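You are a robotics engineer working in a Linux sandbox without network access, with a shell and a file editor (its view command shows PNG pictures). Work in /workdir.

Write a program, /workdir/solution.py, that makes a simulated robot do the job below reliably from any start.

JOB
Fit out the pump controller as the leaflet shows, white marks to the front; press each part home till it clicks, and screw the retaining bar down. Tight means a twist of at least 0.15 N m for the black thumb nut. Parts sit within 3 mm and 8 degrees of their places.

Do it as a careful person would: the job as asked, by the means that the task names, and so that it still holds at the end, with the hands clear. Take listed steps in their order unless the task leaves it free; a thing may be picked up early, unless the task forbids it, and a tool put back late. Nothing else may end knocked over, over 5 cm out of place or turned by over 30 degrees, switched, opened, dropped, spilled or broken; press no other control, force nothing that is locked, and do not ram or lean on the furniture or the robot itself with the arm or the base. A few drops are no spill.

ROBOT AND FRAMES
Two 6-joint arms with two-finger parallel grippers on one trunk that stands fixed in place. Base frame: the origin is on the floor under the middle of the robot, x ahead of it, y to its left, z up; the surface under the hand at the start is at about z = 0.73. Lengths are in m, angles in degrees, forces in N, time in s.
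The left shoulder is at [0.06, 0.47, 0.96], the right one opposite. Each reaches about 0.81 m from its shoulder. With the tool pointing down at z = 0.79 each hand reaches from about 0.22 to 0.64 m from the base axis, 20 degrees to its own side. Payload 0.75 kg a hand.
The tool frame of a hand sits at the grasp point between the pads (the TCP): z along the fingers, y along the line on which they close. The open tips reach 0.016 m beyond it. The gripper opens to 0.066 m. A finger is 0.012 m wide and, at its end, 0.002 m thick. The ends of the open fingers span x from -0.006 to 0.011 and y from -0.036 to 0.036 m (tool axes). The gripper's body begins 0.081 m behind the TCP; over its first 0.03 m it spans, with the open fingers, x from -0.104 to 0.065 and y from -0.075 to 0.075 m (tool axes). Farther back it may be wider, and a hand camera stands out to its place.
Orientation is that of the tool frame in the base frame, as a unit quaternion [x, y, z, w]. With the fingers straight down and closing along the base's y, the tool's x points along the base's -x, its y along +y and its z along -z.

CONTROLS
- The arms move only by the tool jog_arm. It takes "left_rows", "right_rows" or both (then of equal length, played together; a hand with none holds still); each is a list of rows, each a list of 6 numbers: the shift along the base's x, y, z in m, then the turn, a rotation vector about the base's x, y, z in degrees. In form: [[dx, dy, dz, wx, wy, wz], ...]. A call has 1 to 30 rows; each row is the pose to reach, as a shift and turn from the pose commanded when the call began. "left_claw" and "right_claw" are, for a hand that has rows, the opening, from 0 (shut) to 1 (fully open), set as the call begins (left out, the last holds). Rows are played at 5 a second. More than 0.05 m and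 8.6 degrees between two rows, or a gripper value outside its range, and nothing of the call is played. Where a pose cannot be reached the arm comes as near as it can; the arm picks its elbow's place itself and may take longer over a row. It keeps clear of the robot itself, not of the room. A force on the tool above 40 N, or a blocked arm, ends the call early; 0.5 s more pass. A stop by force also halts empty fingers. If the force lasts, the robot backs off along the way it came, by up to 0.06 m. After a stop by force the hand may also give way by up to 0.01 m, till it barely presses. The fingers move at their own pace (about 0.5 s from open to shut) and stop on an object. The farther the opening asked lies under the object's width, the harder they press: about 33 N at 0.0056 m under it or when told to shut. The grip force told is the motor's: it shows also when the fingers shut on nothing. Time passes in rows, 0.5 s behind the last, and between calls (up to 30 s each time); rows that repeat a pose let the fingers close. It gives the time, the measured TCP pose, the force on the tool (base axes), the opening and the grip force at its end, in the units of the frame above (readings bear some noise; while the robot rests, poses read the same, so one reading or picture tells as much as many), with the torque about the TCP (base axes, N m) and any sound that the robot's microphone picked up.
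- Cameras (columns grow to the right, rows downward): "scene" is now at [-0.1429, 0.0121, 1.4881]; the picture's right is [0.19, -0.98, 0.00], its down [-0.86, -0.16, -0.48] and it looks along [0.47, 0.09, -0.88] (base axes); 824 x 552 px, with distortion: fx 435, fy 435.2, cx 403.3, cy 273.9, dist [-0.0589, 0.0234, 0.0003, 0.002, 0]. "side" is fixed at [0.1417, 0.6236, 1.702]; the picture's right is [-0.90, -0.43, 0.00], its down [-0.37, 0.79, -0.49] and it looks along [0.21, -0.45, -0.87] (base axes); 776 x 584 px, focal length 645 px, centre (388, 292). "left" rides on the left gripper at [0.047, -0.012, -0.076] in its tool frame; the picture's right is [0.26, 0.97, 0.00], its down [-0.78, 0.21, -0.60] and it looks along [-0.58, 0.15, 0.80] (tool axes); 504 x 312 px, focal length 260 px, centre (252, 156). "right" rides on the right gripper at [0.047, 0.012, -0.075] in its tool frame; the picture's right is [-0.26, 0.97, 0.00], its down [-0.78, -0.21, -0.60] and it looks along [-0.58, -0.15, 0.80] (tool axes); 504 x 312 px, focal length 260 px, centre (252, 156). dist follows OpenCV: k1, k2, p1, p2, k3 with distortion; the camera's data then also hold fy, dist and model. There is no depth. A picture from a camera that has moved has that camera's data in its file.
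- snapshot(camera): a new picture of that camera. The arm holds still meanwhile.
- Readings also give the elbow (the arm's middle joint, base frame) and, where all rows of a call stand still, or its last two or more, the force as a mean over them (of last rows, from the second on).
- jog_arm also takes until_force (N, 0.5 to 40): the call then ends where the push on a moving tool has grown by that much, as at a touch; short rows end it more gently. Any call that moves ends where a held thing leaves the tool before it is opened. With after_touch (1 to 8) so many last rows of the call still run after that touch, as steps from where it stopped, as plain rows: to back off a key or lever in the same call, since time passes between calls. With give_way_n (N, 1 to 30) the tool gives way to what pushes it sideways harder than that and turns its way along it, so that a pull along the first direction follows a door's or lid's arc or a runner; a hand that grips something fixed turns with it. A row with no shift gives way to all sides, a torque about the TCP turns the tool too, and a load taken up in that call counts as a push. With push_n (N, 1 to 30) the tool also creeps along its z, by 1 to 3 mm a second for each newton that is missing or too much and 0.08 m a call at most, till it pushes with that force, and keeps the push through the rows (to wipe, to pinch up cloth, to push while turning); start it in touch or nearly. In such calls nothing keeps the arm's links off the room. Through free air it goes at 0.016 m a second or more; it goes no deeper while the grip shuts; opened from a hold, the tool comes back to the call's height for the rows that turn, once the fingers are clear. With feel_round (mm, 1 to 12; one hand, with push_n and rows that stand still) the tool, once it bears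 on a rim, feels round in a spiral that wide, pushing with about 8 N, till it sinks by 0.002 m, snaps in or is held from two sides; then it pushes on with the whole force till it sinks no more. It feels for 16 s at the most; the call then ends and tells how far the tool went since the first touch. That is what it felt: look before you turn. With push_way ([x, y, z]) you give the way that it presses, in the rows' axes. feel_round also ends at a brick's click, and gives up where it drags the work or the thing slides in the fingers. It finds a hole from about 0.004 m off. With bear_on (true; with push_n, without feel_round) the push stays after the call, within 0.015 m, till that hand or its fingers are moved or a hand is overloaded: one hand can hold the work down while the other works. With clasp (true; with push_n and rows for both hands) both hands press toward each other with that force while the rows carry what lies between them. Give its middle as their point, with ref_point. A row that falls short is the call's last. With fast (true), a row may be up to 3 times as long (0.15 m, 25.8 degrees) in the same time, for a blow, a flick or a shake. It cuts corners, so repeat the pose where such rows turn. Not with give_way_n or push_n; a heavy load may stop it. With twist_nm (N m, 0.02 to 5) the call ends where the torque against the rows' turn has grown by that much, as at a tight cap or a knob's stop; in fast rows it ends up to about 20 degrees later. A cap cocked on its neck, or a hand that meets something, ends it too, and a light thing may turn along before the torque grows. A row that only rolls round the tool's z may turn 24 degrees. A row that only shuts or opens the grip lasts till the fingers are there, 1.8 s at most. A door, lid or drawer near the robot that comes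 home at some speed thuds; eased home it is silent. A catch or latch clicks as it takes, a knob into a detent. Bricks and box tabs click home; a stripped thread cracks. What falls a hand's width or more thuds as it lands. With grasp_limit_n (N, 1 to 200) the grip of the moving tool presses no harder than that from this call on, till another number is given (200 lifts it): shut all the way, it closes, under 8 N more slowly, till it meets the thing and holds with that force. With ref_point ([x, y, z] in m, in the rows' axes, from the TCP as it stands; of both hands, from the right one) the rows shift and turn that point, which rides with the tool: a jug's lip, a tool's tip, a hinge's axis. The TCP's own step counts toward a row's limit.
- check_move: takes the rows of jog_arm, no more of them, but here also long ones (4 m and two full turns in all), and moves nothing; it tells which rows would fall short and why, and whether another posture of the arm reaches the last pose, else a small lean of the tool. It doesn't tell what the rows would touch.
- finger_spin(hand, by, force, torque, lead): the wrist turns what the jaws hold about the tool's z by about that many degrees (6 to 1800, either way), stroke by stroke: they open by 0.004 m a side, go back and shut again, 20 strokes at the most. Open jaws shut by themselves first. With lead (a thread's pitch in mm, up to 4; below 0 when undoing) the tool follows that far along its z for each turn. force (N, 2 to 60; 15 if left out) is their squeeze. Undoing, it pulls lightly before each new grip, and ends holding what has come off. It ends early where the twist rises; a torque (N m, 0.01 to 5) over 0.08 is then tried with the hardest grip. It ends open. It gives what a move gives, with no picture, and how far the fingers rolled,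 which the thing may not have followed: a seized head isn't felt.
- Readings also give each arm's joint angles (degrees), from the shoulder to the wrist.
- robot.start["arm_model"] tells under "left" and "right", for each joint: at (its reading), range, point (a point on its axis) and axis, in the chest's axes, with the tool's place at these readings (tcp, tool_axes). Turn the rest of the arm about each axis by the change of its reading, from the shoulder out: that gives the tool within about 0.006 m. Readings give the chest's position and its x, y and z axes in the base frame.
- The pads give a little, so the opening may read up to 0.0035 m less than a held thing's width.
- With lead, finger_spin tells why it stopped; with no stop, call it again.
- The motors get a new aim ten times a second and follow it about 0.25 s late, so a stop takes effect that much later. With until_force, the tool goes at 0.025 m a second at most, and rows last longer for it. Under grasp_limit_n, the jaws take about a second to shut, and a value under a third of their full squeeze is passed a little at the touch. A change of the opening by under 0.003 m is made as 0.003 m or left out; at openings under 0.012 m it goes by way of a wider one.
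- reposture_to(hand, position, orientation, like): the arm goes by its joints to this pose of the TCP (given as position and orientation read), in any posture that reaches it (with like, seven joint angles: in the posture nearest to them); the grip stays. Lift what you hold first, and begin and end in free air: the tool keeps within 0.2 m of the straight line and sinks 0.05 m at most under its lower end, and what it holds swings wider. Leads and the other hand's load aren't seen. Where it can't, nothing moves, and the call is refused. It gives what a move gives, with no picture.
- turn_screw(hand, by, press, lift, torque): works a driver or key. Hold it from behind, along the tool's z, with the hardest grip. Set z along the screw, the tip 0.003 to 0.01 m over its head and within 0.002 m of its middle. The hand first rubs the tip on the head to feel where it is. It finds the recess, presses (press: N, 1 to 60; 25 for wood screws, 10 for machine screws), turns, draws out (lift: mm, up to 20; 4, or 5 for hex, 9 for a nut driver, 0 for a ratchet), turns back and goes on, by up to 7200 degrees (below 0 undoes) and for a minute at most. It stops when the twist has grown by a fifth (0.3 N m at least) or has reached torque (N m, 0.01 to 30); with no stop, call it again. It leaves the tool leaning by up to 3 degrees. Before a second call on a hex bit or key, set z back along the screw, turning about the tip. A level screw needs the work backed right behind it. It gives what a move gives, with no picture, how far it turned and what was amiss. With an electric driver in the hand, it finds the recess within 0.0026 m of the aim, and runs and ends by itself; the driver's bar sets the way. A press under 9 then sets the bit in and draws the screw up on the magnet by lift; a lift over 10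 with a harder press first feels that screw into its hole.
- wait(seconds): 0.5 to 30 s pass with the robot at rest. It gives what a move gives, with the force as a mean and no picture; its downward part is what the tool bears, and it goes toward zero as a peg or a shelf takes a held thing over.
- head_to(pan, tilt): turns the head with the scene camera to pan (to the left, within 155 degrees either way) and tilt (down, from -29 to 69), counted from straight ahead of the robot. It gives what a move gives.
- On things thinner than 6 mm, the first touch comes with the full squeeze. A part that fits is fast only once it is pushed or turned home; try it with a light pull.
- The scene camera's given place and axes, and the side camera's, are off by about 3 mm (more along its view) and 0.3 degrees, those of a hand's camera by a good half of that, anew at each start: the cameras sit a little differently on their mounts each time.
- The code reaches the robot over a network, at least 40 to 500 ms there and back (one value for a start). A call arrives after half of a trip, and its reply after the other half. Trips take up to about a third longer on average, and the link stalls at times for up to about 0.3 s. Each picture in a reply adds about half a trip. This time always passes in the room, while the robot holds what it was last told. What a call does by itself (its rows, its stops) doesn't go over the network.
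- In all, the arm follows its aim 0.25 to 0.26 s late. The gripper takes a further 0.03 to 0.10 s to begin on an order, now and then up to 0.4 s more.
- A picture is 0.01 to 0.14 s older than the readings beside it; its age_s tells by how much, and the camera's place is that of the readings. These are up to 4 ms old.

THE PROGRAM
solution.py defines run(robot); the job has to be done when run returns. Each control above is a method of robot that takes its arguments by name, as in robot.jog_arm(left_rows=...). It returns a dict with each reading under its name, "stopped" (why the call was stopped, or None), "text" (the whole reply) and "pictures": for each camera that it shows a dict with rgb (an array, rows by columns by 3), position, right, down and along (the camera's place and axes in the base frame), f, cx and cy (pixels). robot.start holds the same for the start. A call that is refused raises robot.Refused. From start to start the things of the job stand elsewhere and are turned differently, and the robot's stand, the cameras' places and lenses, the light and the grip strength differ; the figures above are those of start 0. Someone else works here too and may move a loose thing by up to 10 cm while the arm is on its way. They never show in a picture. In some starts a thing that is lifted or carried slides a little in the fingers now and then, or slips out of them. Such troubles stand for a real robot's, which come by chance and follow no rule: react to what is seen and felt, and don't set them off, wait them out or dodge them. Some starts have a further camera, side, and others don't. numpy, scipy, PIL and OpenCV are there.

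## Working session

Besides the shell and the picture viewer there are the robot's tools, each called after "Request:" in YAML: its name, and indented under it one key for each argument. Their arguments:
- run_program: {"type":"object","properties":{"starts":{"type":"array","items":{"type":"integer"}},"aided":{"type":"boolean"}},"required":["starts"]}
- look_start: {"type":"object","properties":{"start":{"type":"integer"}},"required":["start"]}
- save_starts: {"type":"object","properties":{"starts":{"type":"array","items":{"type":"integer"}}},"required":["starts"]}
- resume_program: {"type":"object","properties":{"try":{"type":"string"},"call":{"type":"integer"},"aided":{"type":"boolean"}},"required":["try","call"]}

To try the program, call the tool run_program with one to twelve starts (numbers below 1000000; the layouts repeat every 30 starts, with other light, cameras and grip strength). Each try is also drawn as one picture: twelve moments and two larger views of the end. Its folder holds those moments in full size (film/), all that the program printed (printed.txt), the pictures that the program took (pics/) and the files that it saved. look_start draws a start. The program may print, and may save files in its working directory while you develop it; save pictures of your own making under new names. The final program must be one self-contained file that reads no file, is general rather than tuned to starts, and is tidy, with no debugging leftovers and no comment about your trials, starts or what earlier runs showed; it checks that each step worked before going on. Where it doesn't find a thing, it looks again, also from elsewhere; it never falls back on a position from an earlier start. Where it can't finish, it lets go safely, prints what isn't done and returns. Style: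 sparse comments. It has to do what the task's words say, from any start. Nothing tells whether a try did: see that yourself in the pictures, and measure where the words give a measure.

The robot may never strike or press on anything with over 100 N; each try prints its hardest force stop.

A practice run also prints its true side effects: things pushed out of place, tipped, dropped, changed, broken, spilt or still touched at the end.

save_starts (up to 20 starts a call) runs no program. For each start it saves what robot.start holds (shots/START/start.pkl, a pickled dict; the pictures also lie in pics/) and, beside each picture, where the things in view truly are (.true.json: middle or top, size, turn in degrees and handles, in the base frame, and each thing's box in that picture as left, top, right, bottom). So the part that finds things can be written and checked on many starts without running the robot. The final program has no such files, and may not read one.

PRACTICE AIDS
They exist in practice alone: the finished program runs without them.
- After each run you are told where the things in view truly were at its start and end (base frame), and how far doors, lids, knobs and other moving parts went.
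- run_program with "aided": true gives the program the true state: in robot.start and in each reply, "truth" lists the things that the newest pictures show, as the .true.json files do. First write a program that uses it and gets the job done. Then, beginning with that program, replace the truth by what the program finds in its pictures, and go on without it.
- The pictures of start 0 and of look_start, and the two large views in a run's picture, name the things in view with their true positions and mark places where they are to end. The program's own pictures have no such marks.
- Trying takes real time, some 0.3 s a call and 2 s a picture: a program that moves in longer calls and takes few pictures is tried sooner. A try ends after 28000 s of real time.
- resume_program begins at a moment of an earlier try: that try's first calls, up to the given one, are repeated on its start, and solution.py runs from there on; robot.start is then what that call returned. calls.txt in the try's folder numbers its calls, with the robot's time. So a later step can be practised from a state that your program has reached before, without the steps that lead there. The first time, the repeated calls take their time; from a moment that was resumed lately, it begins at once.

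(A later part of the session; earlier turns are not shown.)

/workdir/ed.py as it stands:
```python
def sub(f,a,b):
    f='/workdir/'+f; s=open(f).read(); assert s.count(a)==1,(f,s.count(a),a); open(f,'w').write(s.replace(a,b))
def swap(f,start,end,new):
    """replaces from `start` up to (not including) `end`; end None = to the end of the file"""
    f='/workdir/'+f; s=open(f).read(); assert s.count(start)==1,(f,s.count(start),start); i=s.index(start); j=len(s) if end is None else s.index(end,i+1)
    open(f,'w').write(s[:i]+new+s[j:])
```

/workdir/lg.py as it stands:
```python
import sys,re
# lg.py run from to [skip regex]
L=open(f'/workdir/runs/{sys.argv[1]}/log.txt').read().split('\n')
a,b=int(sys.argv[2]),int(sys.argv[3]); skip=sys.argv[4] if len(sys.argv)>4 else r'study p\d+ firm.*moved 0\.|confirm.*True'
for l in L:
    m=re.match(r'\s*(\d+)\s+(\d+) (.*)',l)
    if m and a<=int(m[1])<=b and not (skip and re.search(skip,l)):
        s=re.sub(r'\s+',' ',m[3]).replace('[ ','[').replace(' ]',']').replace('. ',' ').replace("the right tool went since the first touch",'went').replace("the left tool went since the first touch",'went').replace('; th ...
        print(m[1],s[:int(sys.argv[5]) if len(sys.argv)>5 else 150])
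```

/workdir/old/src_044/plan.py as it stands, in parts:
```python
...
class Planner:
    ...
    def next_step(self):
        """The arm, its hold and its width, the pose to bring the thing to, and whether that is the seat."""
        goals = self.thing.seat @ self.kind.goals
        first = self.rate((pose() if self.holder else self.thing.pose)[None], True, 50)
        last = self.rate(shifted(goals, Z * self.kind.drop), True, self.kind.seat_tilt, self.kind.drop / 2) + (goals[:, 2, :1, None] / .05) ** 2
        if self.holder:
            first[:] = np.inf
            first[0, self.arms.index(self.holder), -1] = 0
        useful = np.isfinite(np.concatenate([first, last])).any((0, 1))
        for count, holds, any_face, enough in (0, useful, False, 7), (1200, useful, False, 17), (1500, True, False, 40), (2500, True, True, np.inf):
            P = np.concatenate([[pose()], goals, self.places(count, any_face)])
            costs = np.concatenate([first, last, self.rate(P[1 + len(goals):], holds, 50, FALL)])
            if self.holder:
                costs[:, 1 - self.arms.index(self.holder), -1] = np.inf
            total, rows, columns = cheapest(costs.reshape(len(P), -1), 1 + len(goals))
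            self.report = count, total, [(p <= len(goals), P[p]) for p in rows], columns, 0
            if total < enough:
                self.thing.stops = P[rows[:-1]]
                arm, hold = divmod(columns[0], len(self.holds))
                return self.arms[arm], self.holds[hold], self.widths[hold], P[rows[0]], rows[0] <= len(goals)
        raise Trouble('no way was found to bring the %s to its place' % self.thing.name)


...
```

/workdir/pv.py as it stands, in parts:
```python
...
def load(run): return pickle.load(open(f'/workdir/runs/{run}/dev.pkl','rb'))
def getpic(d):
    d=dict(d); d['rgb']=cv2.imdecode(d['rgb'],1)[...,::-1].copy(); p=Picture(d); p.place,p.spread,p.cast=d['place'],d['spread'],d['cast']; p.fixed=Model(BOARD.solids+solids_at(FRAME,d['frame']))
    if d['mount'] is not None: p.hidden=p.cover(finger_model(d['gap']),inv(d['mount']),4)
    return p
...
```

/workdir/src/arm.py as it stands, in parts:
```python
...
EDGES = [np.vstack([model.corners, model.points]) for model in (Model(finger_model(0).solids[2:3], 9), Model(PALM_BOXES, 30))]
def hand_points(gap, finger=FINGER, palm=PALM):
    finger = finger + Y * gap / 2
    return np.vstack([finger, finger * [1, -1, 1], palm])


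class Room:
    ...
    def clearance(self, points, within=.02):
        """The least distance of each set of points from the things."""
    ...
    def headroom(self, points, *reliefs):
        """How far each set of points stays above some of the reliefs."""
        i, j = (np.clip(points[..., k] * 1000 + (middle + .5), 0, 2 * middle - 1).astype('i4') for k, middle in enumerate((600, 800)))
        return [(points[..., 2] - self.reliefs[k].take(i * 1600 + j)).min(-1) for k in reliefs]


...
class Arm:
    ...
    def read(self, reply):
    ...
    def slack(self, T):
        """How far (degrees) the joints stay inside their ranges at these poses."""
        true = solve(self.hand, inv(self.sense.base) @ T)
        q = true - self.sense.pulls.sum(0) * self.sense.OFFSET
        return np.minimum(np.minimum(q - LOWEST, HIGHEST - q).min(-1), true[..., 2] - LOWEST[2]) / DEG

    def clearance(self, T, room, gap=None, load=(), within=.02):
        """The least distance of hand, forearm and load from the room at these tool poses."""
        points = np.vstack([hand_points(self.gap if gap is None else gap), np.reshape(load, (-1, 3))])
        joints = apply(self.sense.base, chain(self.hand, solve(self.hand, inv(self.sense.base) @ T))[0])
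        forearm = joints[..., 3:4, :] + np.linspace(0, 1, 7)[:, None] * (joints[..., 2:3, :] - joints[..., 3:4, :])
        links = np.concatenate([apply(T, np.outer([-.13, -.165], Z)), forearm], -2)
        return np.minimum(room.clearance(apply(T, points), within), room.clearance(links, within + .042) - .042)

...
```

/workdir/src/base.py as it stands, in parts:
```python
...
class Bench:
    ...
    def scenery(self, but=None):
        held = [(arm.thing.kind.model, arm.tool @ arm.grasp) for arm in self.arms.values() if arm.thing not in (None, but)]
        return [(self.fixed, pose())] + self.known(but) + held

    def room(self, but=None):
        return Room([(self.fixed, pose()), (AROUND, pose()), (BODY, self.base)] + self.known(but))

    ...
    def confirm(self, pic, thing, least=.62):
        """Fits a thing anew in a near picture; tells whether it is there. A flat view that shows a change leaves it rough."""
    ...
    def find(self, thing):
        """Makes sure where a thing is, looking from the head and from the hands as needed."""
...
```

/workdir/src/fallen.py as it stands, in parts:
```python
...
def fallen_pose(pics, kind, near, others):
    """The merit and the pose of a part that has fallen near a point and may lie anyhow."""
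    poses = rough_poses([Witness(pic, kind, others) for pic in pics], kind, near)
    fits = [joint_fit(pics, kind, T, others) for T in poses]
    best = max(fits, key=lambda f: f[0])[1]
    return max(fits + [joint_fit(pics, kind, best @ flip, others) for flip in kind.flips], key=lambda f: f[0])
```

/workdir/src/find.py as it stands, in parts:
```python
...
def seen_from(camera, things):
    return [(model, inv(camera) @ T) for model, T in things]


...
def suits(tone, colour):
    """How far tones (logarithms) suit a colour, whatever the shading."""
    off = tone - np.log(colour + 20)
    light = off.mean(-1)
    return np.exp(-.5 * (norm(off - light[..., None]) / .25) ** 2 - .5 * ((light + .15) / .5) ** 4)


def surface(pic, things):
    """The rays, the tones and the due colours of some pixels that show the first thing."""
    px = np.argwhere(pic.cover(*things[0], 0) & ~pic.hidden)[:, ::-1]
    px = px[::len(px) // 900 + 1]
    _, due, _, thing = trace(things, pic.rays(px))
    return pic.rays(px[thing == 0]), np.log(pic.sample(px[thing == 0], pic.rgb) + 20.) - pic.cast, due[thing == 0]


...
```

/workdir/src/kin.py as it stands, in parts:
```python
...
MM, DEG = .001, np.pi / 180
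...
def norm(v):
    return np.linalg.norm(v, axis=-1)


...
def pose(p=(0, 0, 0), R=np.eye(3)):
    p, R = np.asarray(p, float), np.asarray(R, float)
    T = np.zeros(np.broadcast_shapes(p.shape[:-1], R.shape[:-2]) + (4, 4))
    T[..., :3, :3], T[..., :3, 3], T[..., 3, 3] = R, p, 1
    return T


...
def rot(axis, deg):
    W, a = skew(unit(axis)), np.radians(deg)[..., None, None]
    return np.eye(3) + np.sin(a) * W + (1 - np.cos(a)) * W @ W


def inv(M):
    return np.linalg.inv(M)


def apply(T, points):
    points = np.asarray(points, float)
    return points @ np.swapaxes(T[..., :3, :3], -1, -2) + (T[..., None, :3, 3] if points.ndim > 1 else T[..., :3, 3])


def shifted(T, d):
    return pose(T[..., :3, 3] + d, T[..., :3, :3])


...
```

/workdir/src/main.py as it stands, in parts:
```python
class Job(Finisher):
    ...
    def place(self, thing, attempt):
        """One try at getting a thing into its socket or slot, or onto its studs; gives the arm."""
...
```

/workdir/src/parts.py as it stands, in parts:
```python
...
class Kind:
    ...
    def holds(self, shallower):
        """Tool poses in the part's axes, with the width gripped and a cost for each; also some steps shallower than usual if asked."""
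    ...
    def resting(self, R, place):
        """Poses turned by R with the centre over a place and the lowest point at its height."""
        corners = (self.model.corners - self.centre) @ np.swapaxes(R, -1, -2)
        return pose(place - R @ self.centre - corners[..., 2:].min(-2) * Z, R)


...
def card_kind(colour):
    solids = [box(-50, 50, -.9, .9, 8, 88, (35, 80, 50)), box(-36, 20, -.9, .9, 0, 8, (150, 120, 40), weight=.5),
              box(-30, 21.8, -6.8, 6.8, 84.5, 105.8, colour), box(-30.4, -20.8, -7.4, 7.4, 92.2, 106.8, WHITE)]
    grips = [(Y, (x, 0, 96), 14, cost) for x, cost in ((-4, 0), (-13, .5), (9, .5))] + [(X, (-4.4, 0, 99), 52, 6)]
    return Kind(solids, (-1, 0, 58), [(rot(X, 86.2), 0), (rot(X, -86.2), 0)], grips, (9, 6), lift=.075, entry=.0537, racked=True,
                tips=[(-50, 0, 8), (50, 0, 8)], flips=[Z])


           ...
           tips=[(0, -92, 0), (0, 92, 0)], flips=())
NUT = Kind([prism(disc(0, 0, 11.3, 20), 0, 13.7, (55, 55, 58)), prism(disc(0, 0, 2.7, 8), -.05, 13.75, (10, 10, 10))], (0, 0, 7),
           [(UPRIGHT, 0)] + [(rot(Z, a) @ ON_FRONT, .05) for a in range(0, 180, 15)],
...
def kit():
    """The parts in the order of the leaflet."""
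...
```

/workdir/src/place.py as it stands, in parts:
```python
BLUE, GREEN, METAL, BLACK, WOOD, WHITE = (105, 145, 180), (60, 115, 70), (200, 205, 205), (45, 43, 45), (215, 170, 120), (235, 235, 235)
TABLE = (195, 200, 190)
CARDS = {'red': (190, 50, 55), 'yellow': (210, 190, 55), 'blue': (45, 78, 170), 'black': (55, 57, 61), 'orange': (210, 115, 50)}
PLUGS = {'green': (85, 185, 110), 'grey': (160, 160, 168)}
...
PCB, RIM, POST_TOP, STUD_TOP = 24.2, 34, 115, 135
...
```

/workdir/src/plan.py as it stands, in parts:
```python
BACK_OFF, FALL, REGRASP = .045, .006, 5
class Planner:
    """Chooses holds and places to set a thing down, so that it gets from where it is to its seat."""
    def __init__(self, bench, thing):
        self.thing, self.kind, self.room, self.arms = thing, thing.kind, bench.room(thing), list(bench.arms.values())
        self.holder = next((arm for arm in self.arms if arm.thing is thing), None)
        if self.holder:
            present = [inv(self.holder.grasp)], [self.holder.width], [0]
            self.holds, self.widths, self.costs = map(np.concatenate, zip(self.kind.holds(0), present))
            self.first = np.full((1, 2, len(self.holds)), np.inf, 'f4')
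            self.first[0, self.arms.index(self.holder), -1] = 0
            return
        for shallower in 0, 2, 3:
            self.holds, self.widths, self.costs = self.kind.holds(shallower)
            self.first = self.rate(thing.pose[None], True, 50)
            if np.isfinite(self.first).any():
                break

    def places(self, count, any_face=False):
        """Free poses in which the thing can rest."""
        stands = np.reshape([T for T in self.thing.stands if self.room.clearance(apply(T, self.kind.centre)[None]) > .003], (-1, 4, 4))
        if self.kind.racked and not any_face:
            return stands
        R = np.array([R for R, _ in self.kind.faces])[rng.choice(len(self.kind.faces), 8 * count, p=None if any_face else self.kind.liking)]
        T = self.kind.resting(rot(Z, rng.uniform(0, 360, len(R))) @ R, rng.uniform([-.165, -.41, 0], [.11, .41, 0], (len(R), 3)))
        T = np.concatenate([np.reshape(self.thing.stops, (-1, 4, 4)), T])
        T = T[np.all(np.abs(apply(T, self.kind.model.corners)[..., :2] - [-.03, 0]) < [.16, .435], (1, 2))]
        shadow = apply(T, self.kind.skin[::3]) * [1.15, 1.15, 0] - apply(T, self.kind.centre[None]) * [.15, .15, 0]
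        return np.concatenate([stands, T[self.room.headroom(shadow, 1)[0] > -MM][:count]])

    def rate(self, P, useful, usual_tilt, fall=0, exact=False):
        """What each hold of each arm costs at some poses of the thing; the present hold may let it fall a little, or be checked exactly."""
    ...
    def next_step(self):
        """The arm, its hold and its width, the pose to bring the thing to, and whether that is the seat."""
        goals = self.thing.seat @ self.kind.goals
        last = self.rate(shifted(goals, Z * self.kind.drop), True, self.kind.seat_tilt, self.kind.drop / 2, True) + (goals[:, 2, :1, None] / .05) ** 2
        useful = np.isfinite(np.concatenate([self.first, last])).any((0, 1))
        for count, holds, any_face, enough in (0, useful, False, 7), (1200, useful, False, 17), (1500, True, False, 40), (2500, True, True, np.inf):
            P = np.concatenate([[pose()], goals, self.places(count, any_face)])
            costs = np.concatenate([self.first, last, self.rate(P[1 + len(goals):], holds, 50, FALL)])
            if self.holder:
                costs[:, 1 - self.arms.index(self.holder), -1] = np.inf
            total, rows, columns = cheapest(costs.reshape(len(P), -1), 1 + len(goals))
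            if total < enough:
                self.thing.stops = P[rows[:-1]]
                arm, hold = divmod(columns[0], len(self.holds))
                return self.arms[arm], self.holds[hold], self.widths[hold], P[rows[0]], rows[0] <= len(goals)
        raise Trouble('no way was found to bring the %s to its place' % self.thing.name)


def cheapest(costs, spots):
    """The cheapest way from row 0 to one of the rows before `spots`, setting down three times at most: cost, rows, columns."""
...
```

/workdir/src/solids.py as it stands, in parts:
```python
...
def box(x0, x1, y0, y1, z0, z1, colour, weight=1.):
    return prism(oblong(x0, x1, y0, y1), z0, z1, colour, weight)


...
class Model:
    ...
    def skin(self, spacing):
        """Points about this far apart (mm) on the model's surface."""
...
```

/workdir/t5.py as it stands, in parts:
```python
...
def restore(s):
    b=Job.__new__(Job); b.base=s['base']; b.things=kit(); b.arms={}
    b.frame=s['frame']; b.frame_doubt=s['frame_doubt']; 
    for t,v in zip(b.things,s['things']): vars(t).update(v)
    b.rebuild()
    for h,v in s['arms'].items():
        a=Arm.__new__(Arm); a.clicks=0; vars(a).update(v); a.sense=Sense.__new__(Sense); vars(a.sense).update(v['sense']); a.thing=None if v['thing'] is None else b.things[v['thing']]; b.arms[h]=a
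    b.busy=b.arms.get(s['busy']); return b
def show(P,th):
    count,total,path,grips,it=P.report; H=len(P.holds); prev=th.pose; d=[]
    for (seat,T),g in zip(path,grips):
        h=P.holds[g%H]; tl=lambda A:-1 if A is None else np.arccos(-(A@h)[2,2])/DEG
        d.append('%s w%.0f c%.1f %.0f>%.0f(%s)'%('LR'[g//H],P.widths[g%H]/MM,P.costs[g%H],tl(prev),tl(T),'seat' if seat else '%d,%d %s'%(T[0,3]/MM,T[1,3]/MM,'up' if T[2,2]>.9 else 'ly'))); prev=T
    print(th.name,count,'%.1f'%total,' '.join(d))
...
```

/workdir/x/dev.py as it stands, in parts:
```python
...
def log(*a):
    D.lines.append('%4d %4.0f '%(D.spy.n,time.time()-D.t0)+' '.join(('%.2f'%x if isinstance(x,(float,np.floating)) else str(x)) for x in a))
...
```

```bash
cd /workdir && export OMP_NUM_THREADS=1; python lg.py 054_start84 0 2000 'zzz' | awk '/done black/{f=1} f' | grep -v " frame " | cut -c1-170 | head -70
```

```text
452 ## point done black card
455  confirm p140 orange card True 0.64 0.48 0.88 [24.2 352.8 58.1] up [-0 0.03 1.]
455 plan orange card 0 0.74 L w14 c0.0 2>0(seat)
457  confirm p141 orange card True 0.74 0.64 1.06 [24.4 352.8 58.] up [-0 0.04 1.]
461 stopped stopped in row 11 (left hand): the held thing left the tool
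464  look p142 False 0.39 1794 0.62
470 COMB p145 orange card 0.11 [25 352 0.] [38.5 222.8 8.3] up [0.12 0.95 0.29]
474  confirm p147 orange card False 0.48 0.14 0.55 [19 286.8 27.8] up [0.05 0.99 0.12]
476  look p148 False 0.40 1611 0.46
482 COMB p151 orange card 0.14 [25 352 0.] [18.7 230.5 52.9] up [-0.53 0.36 -0.77]
486  confirm p153 orange card False 0.52 0.15 0.59 [19.5 286.6 27.3] up [0.02 1 0.09]
492  look p156 False 0.38 1347 0.24
518  confirm p169 orange card False 0.23 0.12 0.29 [26.8 218.9 58.] up [0 -0.01 1.]
524  confirm p171 orange card False 0.30 0.09 0.23 [23.3 -114.7 29.4] up [0 -1 0.06]
542 BACK OFF the orange card was not found
546  look p181 False 0.40 1797 0.08
552 COMB p184 orange card 0.19 [25 352 0.] [-10.5 251.3 47.7] up [-0.77 -0.63 -0.01]
556  confirm p186 orange card False 0.53 0.15 0.61 [19.6 286.4 26.3] up [0.02 1 0.07]
558  look p187 False 0.37 1626 0.14
564 COMB p190 orange card 0.16 [25 352 0.] [30.1 224.3 48.2] up [-0.5 0.18 -0.85]
568  confirm p192 orange card False 0.54 0.13 0.60 [19.6 286.4 26.3] up [0.02 1 0.08]
574  look p195 False 0.37 1332 0.35
600  confirm p208 orange card False 0.26 0.16 0.33 [25.7 218.9 57.9] up [-0 0.01 1.]
606  confirm p210 orange card False 0.33 0.09 0.24 [24.6 -114.9 28.9] up [-0.01 -1 0.1]
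624 BACK OFF the orange card was not found
628  look p220 False 0.40 1815 0.09
634 COMB p223 orange card 0.18 [25 352 0.] [-7.4 243.9 32.8] up [-0.66 -0.71 -0.22]
638  confirm p225 orange card False 0.52 0.14 0.59 [19.7 286.5 26.6] up [0.02 1 0.08]
640  look p226 False 0.39 1668 0.35
644  look p228 False 0.42 1818 0.23
646 COMB p229 orange card 0.15 [25 352 0.] [30.3 218.6 46.2] up [-0.59 0.14 -0.8]
650  confirm p231 orange card False 0.52 0.13 0.59 [19.5 286.4 26.7] up [0.02 1 0.08]
656  look p234 False 0.38 1398 0.26
662  confirm p237 orange card False 0.18 0.07 0.21 [32.1 399.1 57.9] up [0 -0.01 1.]
688  confirm p249 orange card False 0.33 0.10 0.25 [24.5 -114.9 28.9] up [-0 -1 0.09]
706 BACK OFF the orange card was not found
710  look p259 False 0.40 1860 0.06
716 COMB p262 orange card 0.17 [25 352 0.] [-4.5 237.4 28.1] up [-0.67 -0.71 -0.19]
720  confirm p264 orange card False 0.54 0.14 0.61 [19.5 286.6 26.8] up [0.02 1 0.09]
722  look p265 False 0.39 1620 0.21
728 COMB p268 orange card 0.12 [25 352 0.] [22.5 227.2 39.7] up [-0.47 0.37 -0.8]
732  confirm p270 orange card False 0.53 0.14 0.60 [19.6 286.5 26.6] up [0.02 1 0.08]
738  look p273 False 0.36 1359 0.27
768  confirm p287 orange card False 0.32 0.10 0.24 [24.6 -115 28.9] up [-0.01 -1 0.09]
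786 BACK OFF the orange card was not found
790  look p297 False 0.40 1836 0.13
796 COMB p300 orange card 0.18 [25 352 0.] [-8.1 240.3 34.8] up [-0.61 -0.76 -0.21]
800  confirm p302 orange card False 0.55 0.13 0.62 [19.6 286.5 26.4] up [0.02 1 0.08]
802  look p303 False 0.39 1650 0.27
808 COMB p306 orange card 0.14 [25 352 0.] [19.4 226 46.2] up [-0.51 0.4 -0.76]
812  confirm p308 orange card False 0.53 0.14 0.59 [19.3 286.6 27.5] up [0.02 0.99 0.11]
818  look p311 False 0.38 1377 0.16
824  confirm p314 orange card False 0.19 0.08 0.23 [29.2 403 58.] up [-0 -0.03 1.]
828  confirm p316 orange card False 0.18 0.09 0.23 [23.4 221.3 58.] up [0.01 -0.02 1.]
838  confirm p321 orange card False 0.10 0.25 0.21 [25.8 313.3 57.9] up [0 0.05 1.]
867 FAILED the orange card was not found
868 BACK OFF None
868 ## point end
```

```bash
cd /workdir && export OMP_NUM_THREADS=1; python pv.py 3 -1.2 0 054_start84 141-149
```

```text
(no output)
```

View /workdir/v/a.png

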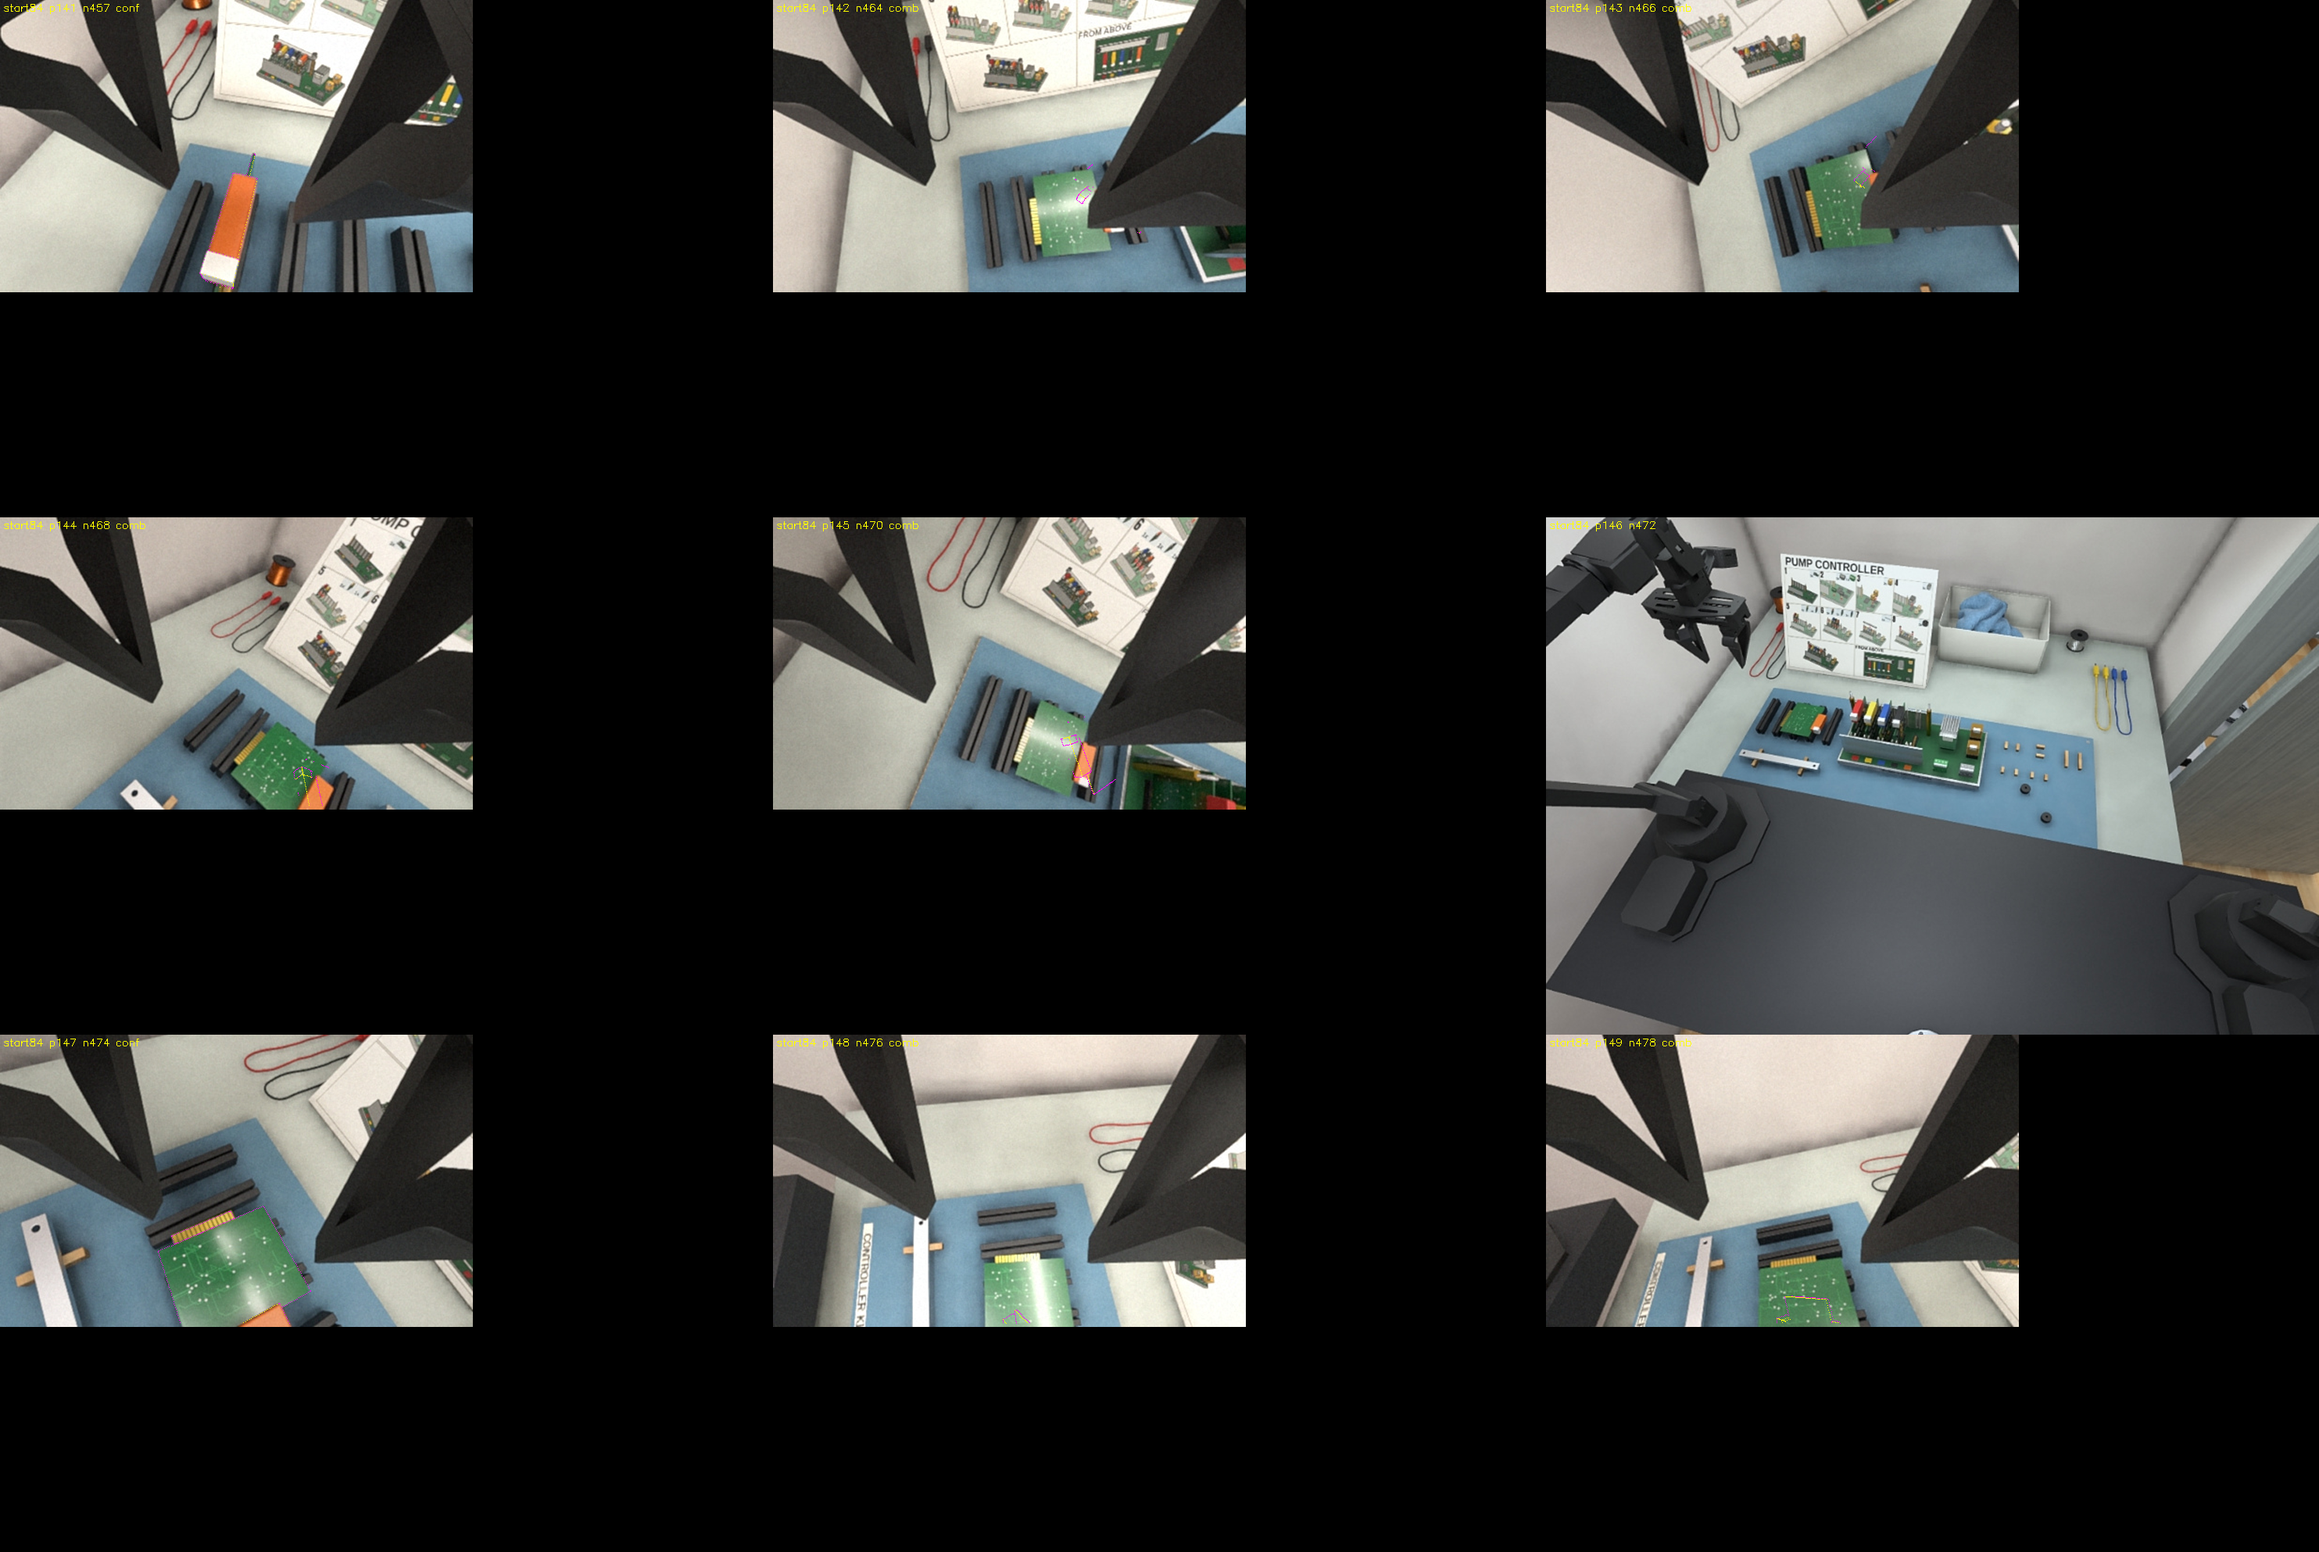

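```bash
cd /workdir && export OMP_NUM_THREADS=1; cat > t29.py <<'E'
from pv import *
import glob
K=kit()
for run in sorted(glob.glob('runs/05[04]_start*')):
    name=run[5:]; R=load(name); up={}; ly=[]
    for k,d in enumerate(R['pics']):
        if d['cam']=='scene': continue
        for i,T in d['show'][-1:]:
            if not 5<=i<10 or 'comb' in d['tag']: continue
            lying=abs(T[2,1])>.5
            if not lying and k%5: continue
            if name=='054_start84' and k>160: continue
            p=getpic(d); kind=K[i].kind
            _,tones,due=surface(p,seen_from(p.place,[(kind.model,T),(p.fixed,pose())]))
            row=[]
            for c in kind.model.colours:
                m=np.all(due==c,1)
                if m.sum()>5:
                    off=tones[m]-np.log(c+20); l=off.mean(1); row.append('%5.2f %4.2f'%(np.median(l),np.median(norm(off-l[:,None]))))
                    if not lying: up.setdefault(tuple(c),[]).append(np.median(l))
                else: row.append('     -    ')
            if lying: print(name,k,K[i].name,d['tag'],T[2,:3].round(1),' | '.join(row))
    print(name,'upright PCB',np.percentile(up[(35,80,50)],[5,50,95]),'gold',np.percentile(up.get((150,120,40),[0]),[5,50,95]))
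E
python t29.py 2>&1 | cut -c1-150
```

```text
050_start62 upright PCB [0.075 0.343 0.548] gold [-0.185 -0.185 -0.185]
050_start64 upright PCB [-0.159  0.384  0.592] gold [-0.179 -0.136 -0.093]
050_start65 upright PCB [0.072 0.239 0.644] gold [-0.432 -0.213  0.1  ]
050_start67 upright PCB [0.084 0.308 0.633] gold [-0.198 -0.104 -0.009]
050_start68 upright PCB [-0.211  0.113  0.524] gold [-0.202 -0.202 -0.202]
050_start72 upright PCB [0.18  0.361 0.631] gold [-0.336 -0.336 -0.336]
050_start73 upright PCB [0.079 0.377 0.652] gold [0.328 0.328 0.328]
050_start74 upright PCB [-0.059  0.324  0.536] gold [0. 0. 0.]
050_start75 upright PCB [0.151 0.303 0.505] gold [-0.15 -0.15 -0.15]
Traceback (most recent call last):
  File "/workdir/t29.py", line 23, in <module>
    print(name,'upright PCB',np.percentile(up[(35,80,50)],[5,50,95]),'gold',np.percentile(up.get((150,120,40),[0]),[5,50,95]))
                                           ~~^^^^^^^^^^^^
KeyError: (35, 80, 50)
```

```bash
cd /workdir && export OMP_NUM_THREADS=1; sed -i 's/up\[(35,80,50)\]/up.get((35,80,50),[0])/' t29.py; python t29.py 2>&1 | cut -c1-150 | tail -n +10
```

```text
050_start76 upright PCB [0. 0. 0.] gold [0. 0. 0.]
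050_start77 upright PCB [0.125 0.236 0.625] gold [0. 0. 0.]
050_start78 upright PCB [0.089 0.227 0.691] gold [0. 0. 0.]
054_start111 upright PCB [-0.058  0.432  0.677] gold [-0.207 -0.154 -0.101]
054_start70 upright PCB [0.153 0.334 0.672] gold [0. 0. 0.]
054_start71 upright PCB [-0.008  0.329  0.646] gold [-0.669 -0.669 -0.669]
054_start79 upright PCB [0.265 0.399 0.626] gold [-0.147 -0.147 -0.147]
054_start80 upright PCB [0.141 0.422 0.517] gold [-0.334 -0.334 -0.334]
054_start82 upright PCB [0.188 0.397 0.693] gold [-0.079 -0.079 -0.079]
054_start83 upright PCB [0.005 0.173 0.683] gold [0. 0. 0.]
054_start84 147 orange card  conf [0.  1.  0.1]  0.71 0.16 |  0.35 0.26 |  0.44 0.48 |      -    
054_start84 153 orange card  conf [0.  1.  0.1]  0.69 0.15 |  0.39 0.25 |  0.44 0.47 |      -    
054_start84 upright PCB [0.073 0.194 0.694] gold [-0.166 -0.166 -0.166]
054_start86 upright PCB [0.22  0.507 0.687] gold [-0.445 -0.292 -0.186]
054_start91 upright PCB [0.069 0.371 0.638] gold [0. 0. 0.]
054_start93 upright PCB [-0.094  0.495  0.768] gold [-0.463 -0.463 -0.463]
054_start96 upright PCB [-0.23   0.31   0.516] gold [-0.542 -0.542 -0.542]
```

```bash
cd /workdir && export OMP_NUM_THREADS=1; python - <<'E'
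from ed import *
sub('src/place.py',"TABLE = (195, 200, 190)\n","TABLE, CARD_GREEN = (195, 200, 190), (35, 80, 50)\n")
sub('src/parts.py',"box(-50, 50, -.9, .9, 8, 88, (35, 80, 50))","box(-50, 50, -.9, .9, 8, 88, CARD_GREEN)")
sub('src/parts.py',"0, 13.7, (55, 55, 58))","0, 13.7, (75, 77, 83))")
sub('src/find.py','''    return np.exp(-.5 * (norm(off - light[..., None]) / .25) ** 2 - .5 * ((light + .15) / .5) ** 4)''',
'''    glare = np.all(colour == CARD_GREEN, -1) * np.clip(light, 0, .6)  # a card is much brighter where the light falls on it
    return np.exp(-.5 * (norm(off - light[..., None]) / .25) ** 2 - .5 * ((light - glare + .15) / .5) ** 4)''')
E
cat > t30.py <<'E'
from t5 import *
R=load('054_start84')
b=restore(pickle.loads(R['points'][452][1])); th=b.things[9]
def pic(k):
    p=getpic(R['pics'][k]); p.fixed=b.fixed; return p
th.pose=None
for ks in (142,143,144,145),(148,149,150,151):
    t0=time.time(); m,T=fallen_pose([pic(k) for k in ks],th.kind,np.array([.025,.352,0]),b.scenery()); print(m,np.round(apply(T,th.kind.centre)/MM,1),T[2,:3].round(2),time.time()-t0)
for k in 147,153:
    th.pose=R['pics'][k]['show'][-1][1]; th.rough=True; th.votes*=0
    print(b.confirm(pic(k),th,.75),th.merit,np.round(th.centre/MM,1),th.pose[2,:3].round(2))
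th.pose=T;th.rough=False
P=Planner(b,th); print(np.isfinite(P.first).sum((0,2)),len(P.holds)); arm,hold,w,T2,seat=P.next_step(); print(arm.hand,w,seat,np.round(T2,3),np.round(th.pose@hold,3))
E
python t30.py
```

```text
0.7564061061087145 [ 19.6 285.9  26.6] [0.01 1.   0.03] 9.766164302825928
0.7398147151914897 [ 19.5 286.2  26.8] [0.01 1.   0.04] 9.621901273727417
True 0.7331553711241149 [ 19.2 286.7  27.5] [0.04 0.99 0.11]
True 0.7645586740626472 [ 19.5 286.6  27.2] [0.02 1.   0.09]
[38  0] 1060Traceback (most recent call last):
  File "/workdir/t30.py", line 13, in <module>
    P=Planner(b,th); print(np.isfinite(P.first).sum((0,2)),len(P.holds)); arm,hold,w,T2,seat=P.next_step(); print(arm.hand,w,seat,np.round(T2,3),np.round(th.pose@hold,3))
                                                                                             ~~~~~~~~~~~^^
  File "/workdir/src/plan.py", line 77, in next_step
    raise Trouble('no way was found to bring the %s to its place' % self.thing.name)
devlib.Trouble: no way was found to bring the orange card to its place
```

```bash
cd /workdir && export OMP_NUM_THREADS=1; cat > t30.py <<'E'
from t5 import *
R=load('054_start84')
b=restore(pickle.loads(R['points'][452][1])); th=b.things[9]
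th.pose=R['pics'][147]['show'][-1][1];th.rough=False
print(th.pose)
P=Planner(b,th); f=np.isfinite(P.first[0,0]); H=P.holds[f]
ang=np.arctan2(H[:,1,2],-H[:,2,2])/DEG
print('first',sorted(set(zip(np.round(ang),np.round(H[:,0,1]),P.widths[f]))))
S=P.places(0); c=P.rate(S,True,50,FALL)
for k,T in enumerate(S):
    g=np.isfinite(c[k,0])&(P.widths>.05); H=P.holds[g]; ang=np.arctan2(H[:,1,2],-H[:,2,2])/DEG
    print(np.round(T[1,3]/MM),np.round(T[0,0]),(g&f).sum(),[(s,ang[np.round(H[:,0,1])==s].min(initial=99).round(),ang[np.round(H[:,0,1])==s].max(initial=-99).round()) for s in (-1,1)])
    if k in (4,5):
        TT=T@P.holds[f]; print('   slack',b.arms['left'].slack(TT).round()[::2],'\n   headroom',(P.room.headroom(apply(TT,hand_points(.063,*EDGES)),0)[0]/MM).round()[::2])
E
python t30.py 2>&1 | sed 's/np.float64//g'
```

```text
[[ 0.996 -0.037 -0.076  0.024]
 [-0.07   0.124 -0.99   0.344]
 [ 0.046  0.992  0.121  0.021]
 [ 0.     0.     0.     1.   ]]
first [((-130.0), (1.0), (0.052000000000000005)), ((-125.0), (-1.0), (0.052000000000000005)), ((-125.0), (1.0), (0.052000000000000005)), ((-120.0), (-1.0), (0.052000000000000005)), ((-120.0), (1.0), (0.052000000000000005)), ((-115.0), (-1.0), (0.052000000000000005)), ((-115.0), (1.0), (0.052000000000000005)), ((-110.0), (-1.0), (0.052000000000000005)), ((-110.0), (1.0), (0.052000000000000005)), ((-105.0), (-1.0), (0.052000000000000005)), ((-105.0), (1.0), (0.052000000000000005)), ((-100.0), (-1.0), (0.052000000000000005)), ((-100.0), (1.0), (0.052000000000000005)), ((-95.0), (-1.0), (0.052000000000000005)), ((-95.0), (1.0), (0.052000000000000005)), ((-90.0), (-1.0), (0.052000000000000005)), ((-90.0), (1.0), (0.052000000000000005)), ((-85.0), (-1.0), (0.052000000000000005)), ((-85.0), (1.0), (0.052000000000000005)), ((-80.0), (-1.0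), (0.052000000000000005)), ((-75.0), (-1.0), (0.052000000000000005)), ((-70.0), (-1.0), (0.052000000000000005)), ((-65.0), (-1.0), (0.052000000000000005)), ((-60.0), (-1.0), (0.052000000000000005))]
220.0 1.0 1 [(-1, (-60.0), (30.0)), (1, (-60.0), (35.0))]
220.0 -1.0 0 [(-1, (-35.0), (60.0)), (1, (-30.0), (60.0))]
265.0 1.0 1 [(-1, (-60.0), (60.0)), (1, (-60.0), (35.0))]
265.0 -1.0 0 [(-1, (-35.0), (60.0)), (1, (-60.0), (60.0))]
310.0 1.0 1 [(-1, (-60.0), (60.0)), (1, (-60.0), (45.0))]
   slack [-11.  -3.   1.   5.   9.  12.  16.  20.  23.  26.  29.  32.  35. -12.  -8.  -4.   0.   4.   8.  12.  14.  15.] 
   headroom [-90. -77. -69. -56. -48. -20. -29.   0.  10.  21.  32.  54.  67. -34. -14. -11. -16.  12.  -0.  29.  18.  25.]
310.0 -1.0 0 [(-1, (-45.0), (60.0)), (1, (-60.0), (60.0))]
   slack [-13.  -5.  -1.   2.   6.  10.  14.  17.  21.  24.  27.  30.  32. -13. -10.  -6.  -2.   2.   5.   9.  13.  15.] 
   headroom [-90. -77. -69. -56. -48. -20. -29. -21. -71. -57. -43. -36. -56. -34. -14. -11. -16.  12.  -0.  29.  18.  25.]
355.0 1.0 1 [(-1, (-60.0), (60.0)), (1, (-60.0), (60.0))]
355.0 -1.0 1 [(-1, (-60.0), (60.0)), (1, (-60.0), (60.0))]
400.0 1.0 0 [(-1, (-45.0), (60.0)), (1, (-50.0), (60.0))]
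400.0 -1.0 1 [(-1, (-60.0), (50.0)), (1, (-60.0), (45.0))]
```

```bash
cd /workdir && export OMP_NUM_THREADS=1; python - <<'E'
from ed import *
swap('src/plan.py','        if self.holder:\n            present =','    def places(','''        self.consider(0)

    def consider(self, shallower):
        """Takes up the holds, with the present one last, and what each costs at the start and at the seat."""
        self.holds, self.widths, self.costs = self.kind.holds(shallower)
        if self.holder:
            present = [inv(self.holder.grasp)], [self.holder.width], [0]
            self.holds, self.widths, self.costs = map(np.concatenate, zip(self.kind.holds(shallower), present))
            self.first = np.full((1, 2, len(self.holds)), np.inf, 'f4')
            self.first[0, self.arms.index(self.holder), -1] = 0
        else:
            self.first = self.rate(self.thing.pose[None], True, 50)
        self.last = self.rate(shifted(self.goals, Z * self.kind.drop), True, self.kind.seat_tilt, self.kind.drop / 2, True)
        self.last += (self.goals[:, 2, :1, None] / .05) ** 2

''')
sub('src/plan.py','''        self.consider(0)
''','''        self.goals = thing.seat @ self.kind.goals
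        self.consider(0)
''')
swap('src/plan.py','        goals = self.thing.seat @ self.kind.goals\n','            if total < enough:','''        goals = self.goals
        for count, effort, enough in (0, 0, 7), (1200, 0, 17), (1500, 1, 40), (1000, 2, 50), (1500, 3, np.inf):
            if effort > 1:
                self.consider(effort)
            if np.isinf(self.first).all():
                continue
            useful = np.isfinite(np.concatenate([self.first, self.last])).any((0, 1)) | (effort > 0)
            P = np.concatenate([[pose()], goals, self.places(count, effort > 2 or (effort > 1 and self.kind.racked))])
            costs = np.concatenate([self.first, self.last, self.rate(P[1 + len(goals):], useful, 50, FALL)])
            if self.holder:
                costs[:, 1 - self.arms.index(self.holder), -1] = np.inf
            total, rows, columns = cheapest(costs.reshape(len(P), -1), 1 + len(goals))
''')
E
cat > devlib_hook.py <<'E'
import re
def hooked():
    s=open('/workdir/src/plan.py').read()
    return s.replace('            if total < enough:\n','            self.report = count, total, [(p <= len(goals), P[p]) for p in rows], columns, 0\n            if total < enough:\n')
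E
cat > t31.py <<'E'
from t5 import *
from devlib_hook import hooked
import devlib
exec(hooked(),vars(devlib)); Planner=devlib.Planner
run,call,i=sys.argv[1],int(sys.argv[2]),int(sys.argv[3])
R=load(run)
b=restore(pickle.loads(R['points'][call][1])); th=b.things[i]; kind=th.kind
r2=np.random.default_rng(int(sys.argv[4])); room=b.room(th); fine=kind.model.skin(3)
n=0
while n<int(sys.argv[5]):
    T=kind.resting(rot(Z,r2.uniform(0,360))@kind.faces[r2.integers(2)][0],r2.uniform([-.15,.0,0],[.09,.43,0]))
    lift=[h for h in (0.0003,.0123,.0203) if room.clearance(apply(shifted(T,Z*h),fine))>0]
    if not lift: continue
    th.pose=shifted(T,Z*lift[0]); th.rough=False; th.stops=[]; n+=1; t0=time.time()
    P=Planner(b,th); print(np.round(th.centre/MM),'handle way',th.pose[:2,2].round(1),end=' ')
    try: P.next_step(); print('%.0fs'%(time.time()-t0),end=' '); show(P,th)
    except Trouble: print('NONE',np.isfinite(P.first).sum(),'%.0fs'%(time.time()-t0))
E
python t31.py 054_start84 452 9 0 14
```

```text
[ -4. 314.  25.] handle way [-0.5 -0.9] 0s orange card 1000 21.9 L w52 c16.0 46>40(seat)
[-108.  371.   25.] handle way [ 1.  -0.1] 0s orange card 1200 14.0 L w52 c6.0 36>50(25,400 up) L w14 c0.0 0>0(seat)
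[  6. 296.  25.] handle way [-0.1 -1. ] 0s orange card 1500 18.8 L w52 c8.5 31>55(25,220 up) L w14 c0.0 0>0(seat)
[-93. 377.  25.] handle way [-1.  -0.2] NONE 47 0s
[-42. 342.  25.] handle way [-0.9 -0.5] 0s orange card 1500 17.8 L w52 c6.0 26>60(25,400 up) L w14 c0.0 0>0(seat)
[-125.  271.   25.] handle way [0.7 0.7] 0s orange card 1000 21.9 L w52 c16.0 46>40(seat)
[-114.  418.   25.] handle way [0.3 1. ] 0s orange card 1200 14.6 L w52 c6.0 26>60(25,400 up) L w14 c0.0 0>0(seat)
[-94. 345.  25.] handle way [-0.9 -0.4] NONE 43 0s
[ 44. 241.  25.] handle way [-0.3  0.9] 0s orange card 1000 21.0 L w52 c16.0 61>25(seat)
[  0. 412.  25.] handle way [0.5 0.9] 0s orange card 1200 14.2 L w52 c6.0 41>45(seat)
[ -7. 365.  25.] handle way [ 0.3 -0.9] 0s orange card 1000 24.9 L w52 c16.0 31>55(25,400 up) L w14 c0.0 0>0(seat)
[ 19. 406.  25.] handle way [ 0.8 -0.6] 0s orange card 1000 24.9 L w52 c16.0 31>55(25,400 up) L w14 c0.0 0>0(seat)
[-136.  164.    5.] handle way [-0.7 -0.7] NONE 8 0s
[-106.  378.   25.] handle way [0. 1.] 0s orange card 1200 13.9 L w52 c6.0 41>45(25,400 up) L w14 c0.0 0>0(seat)
```

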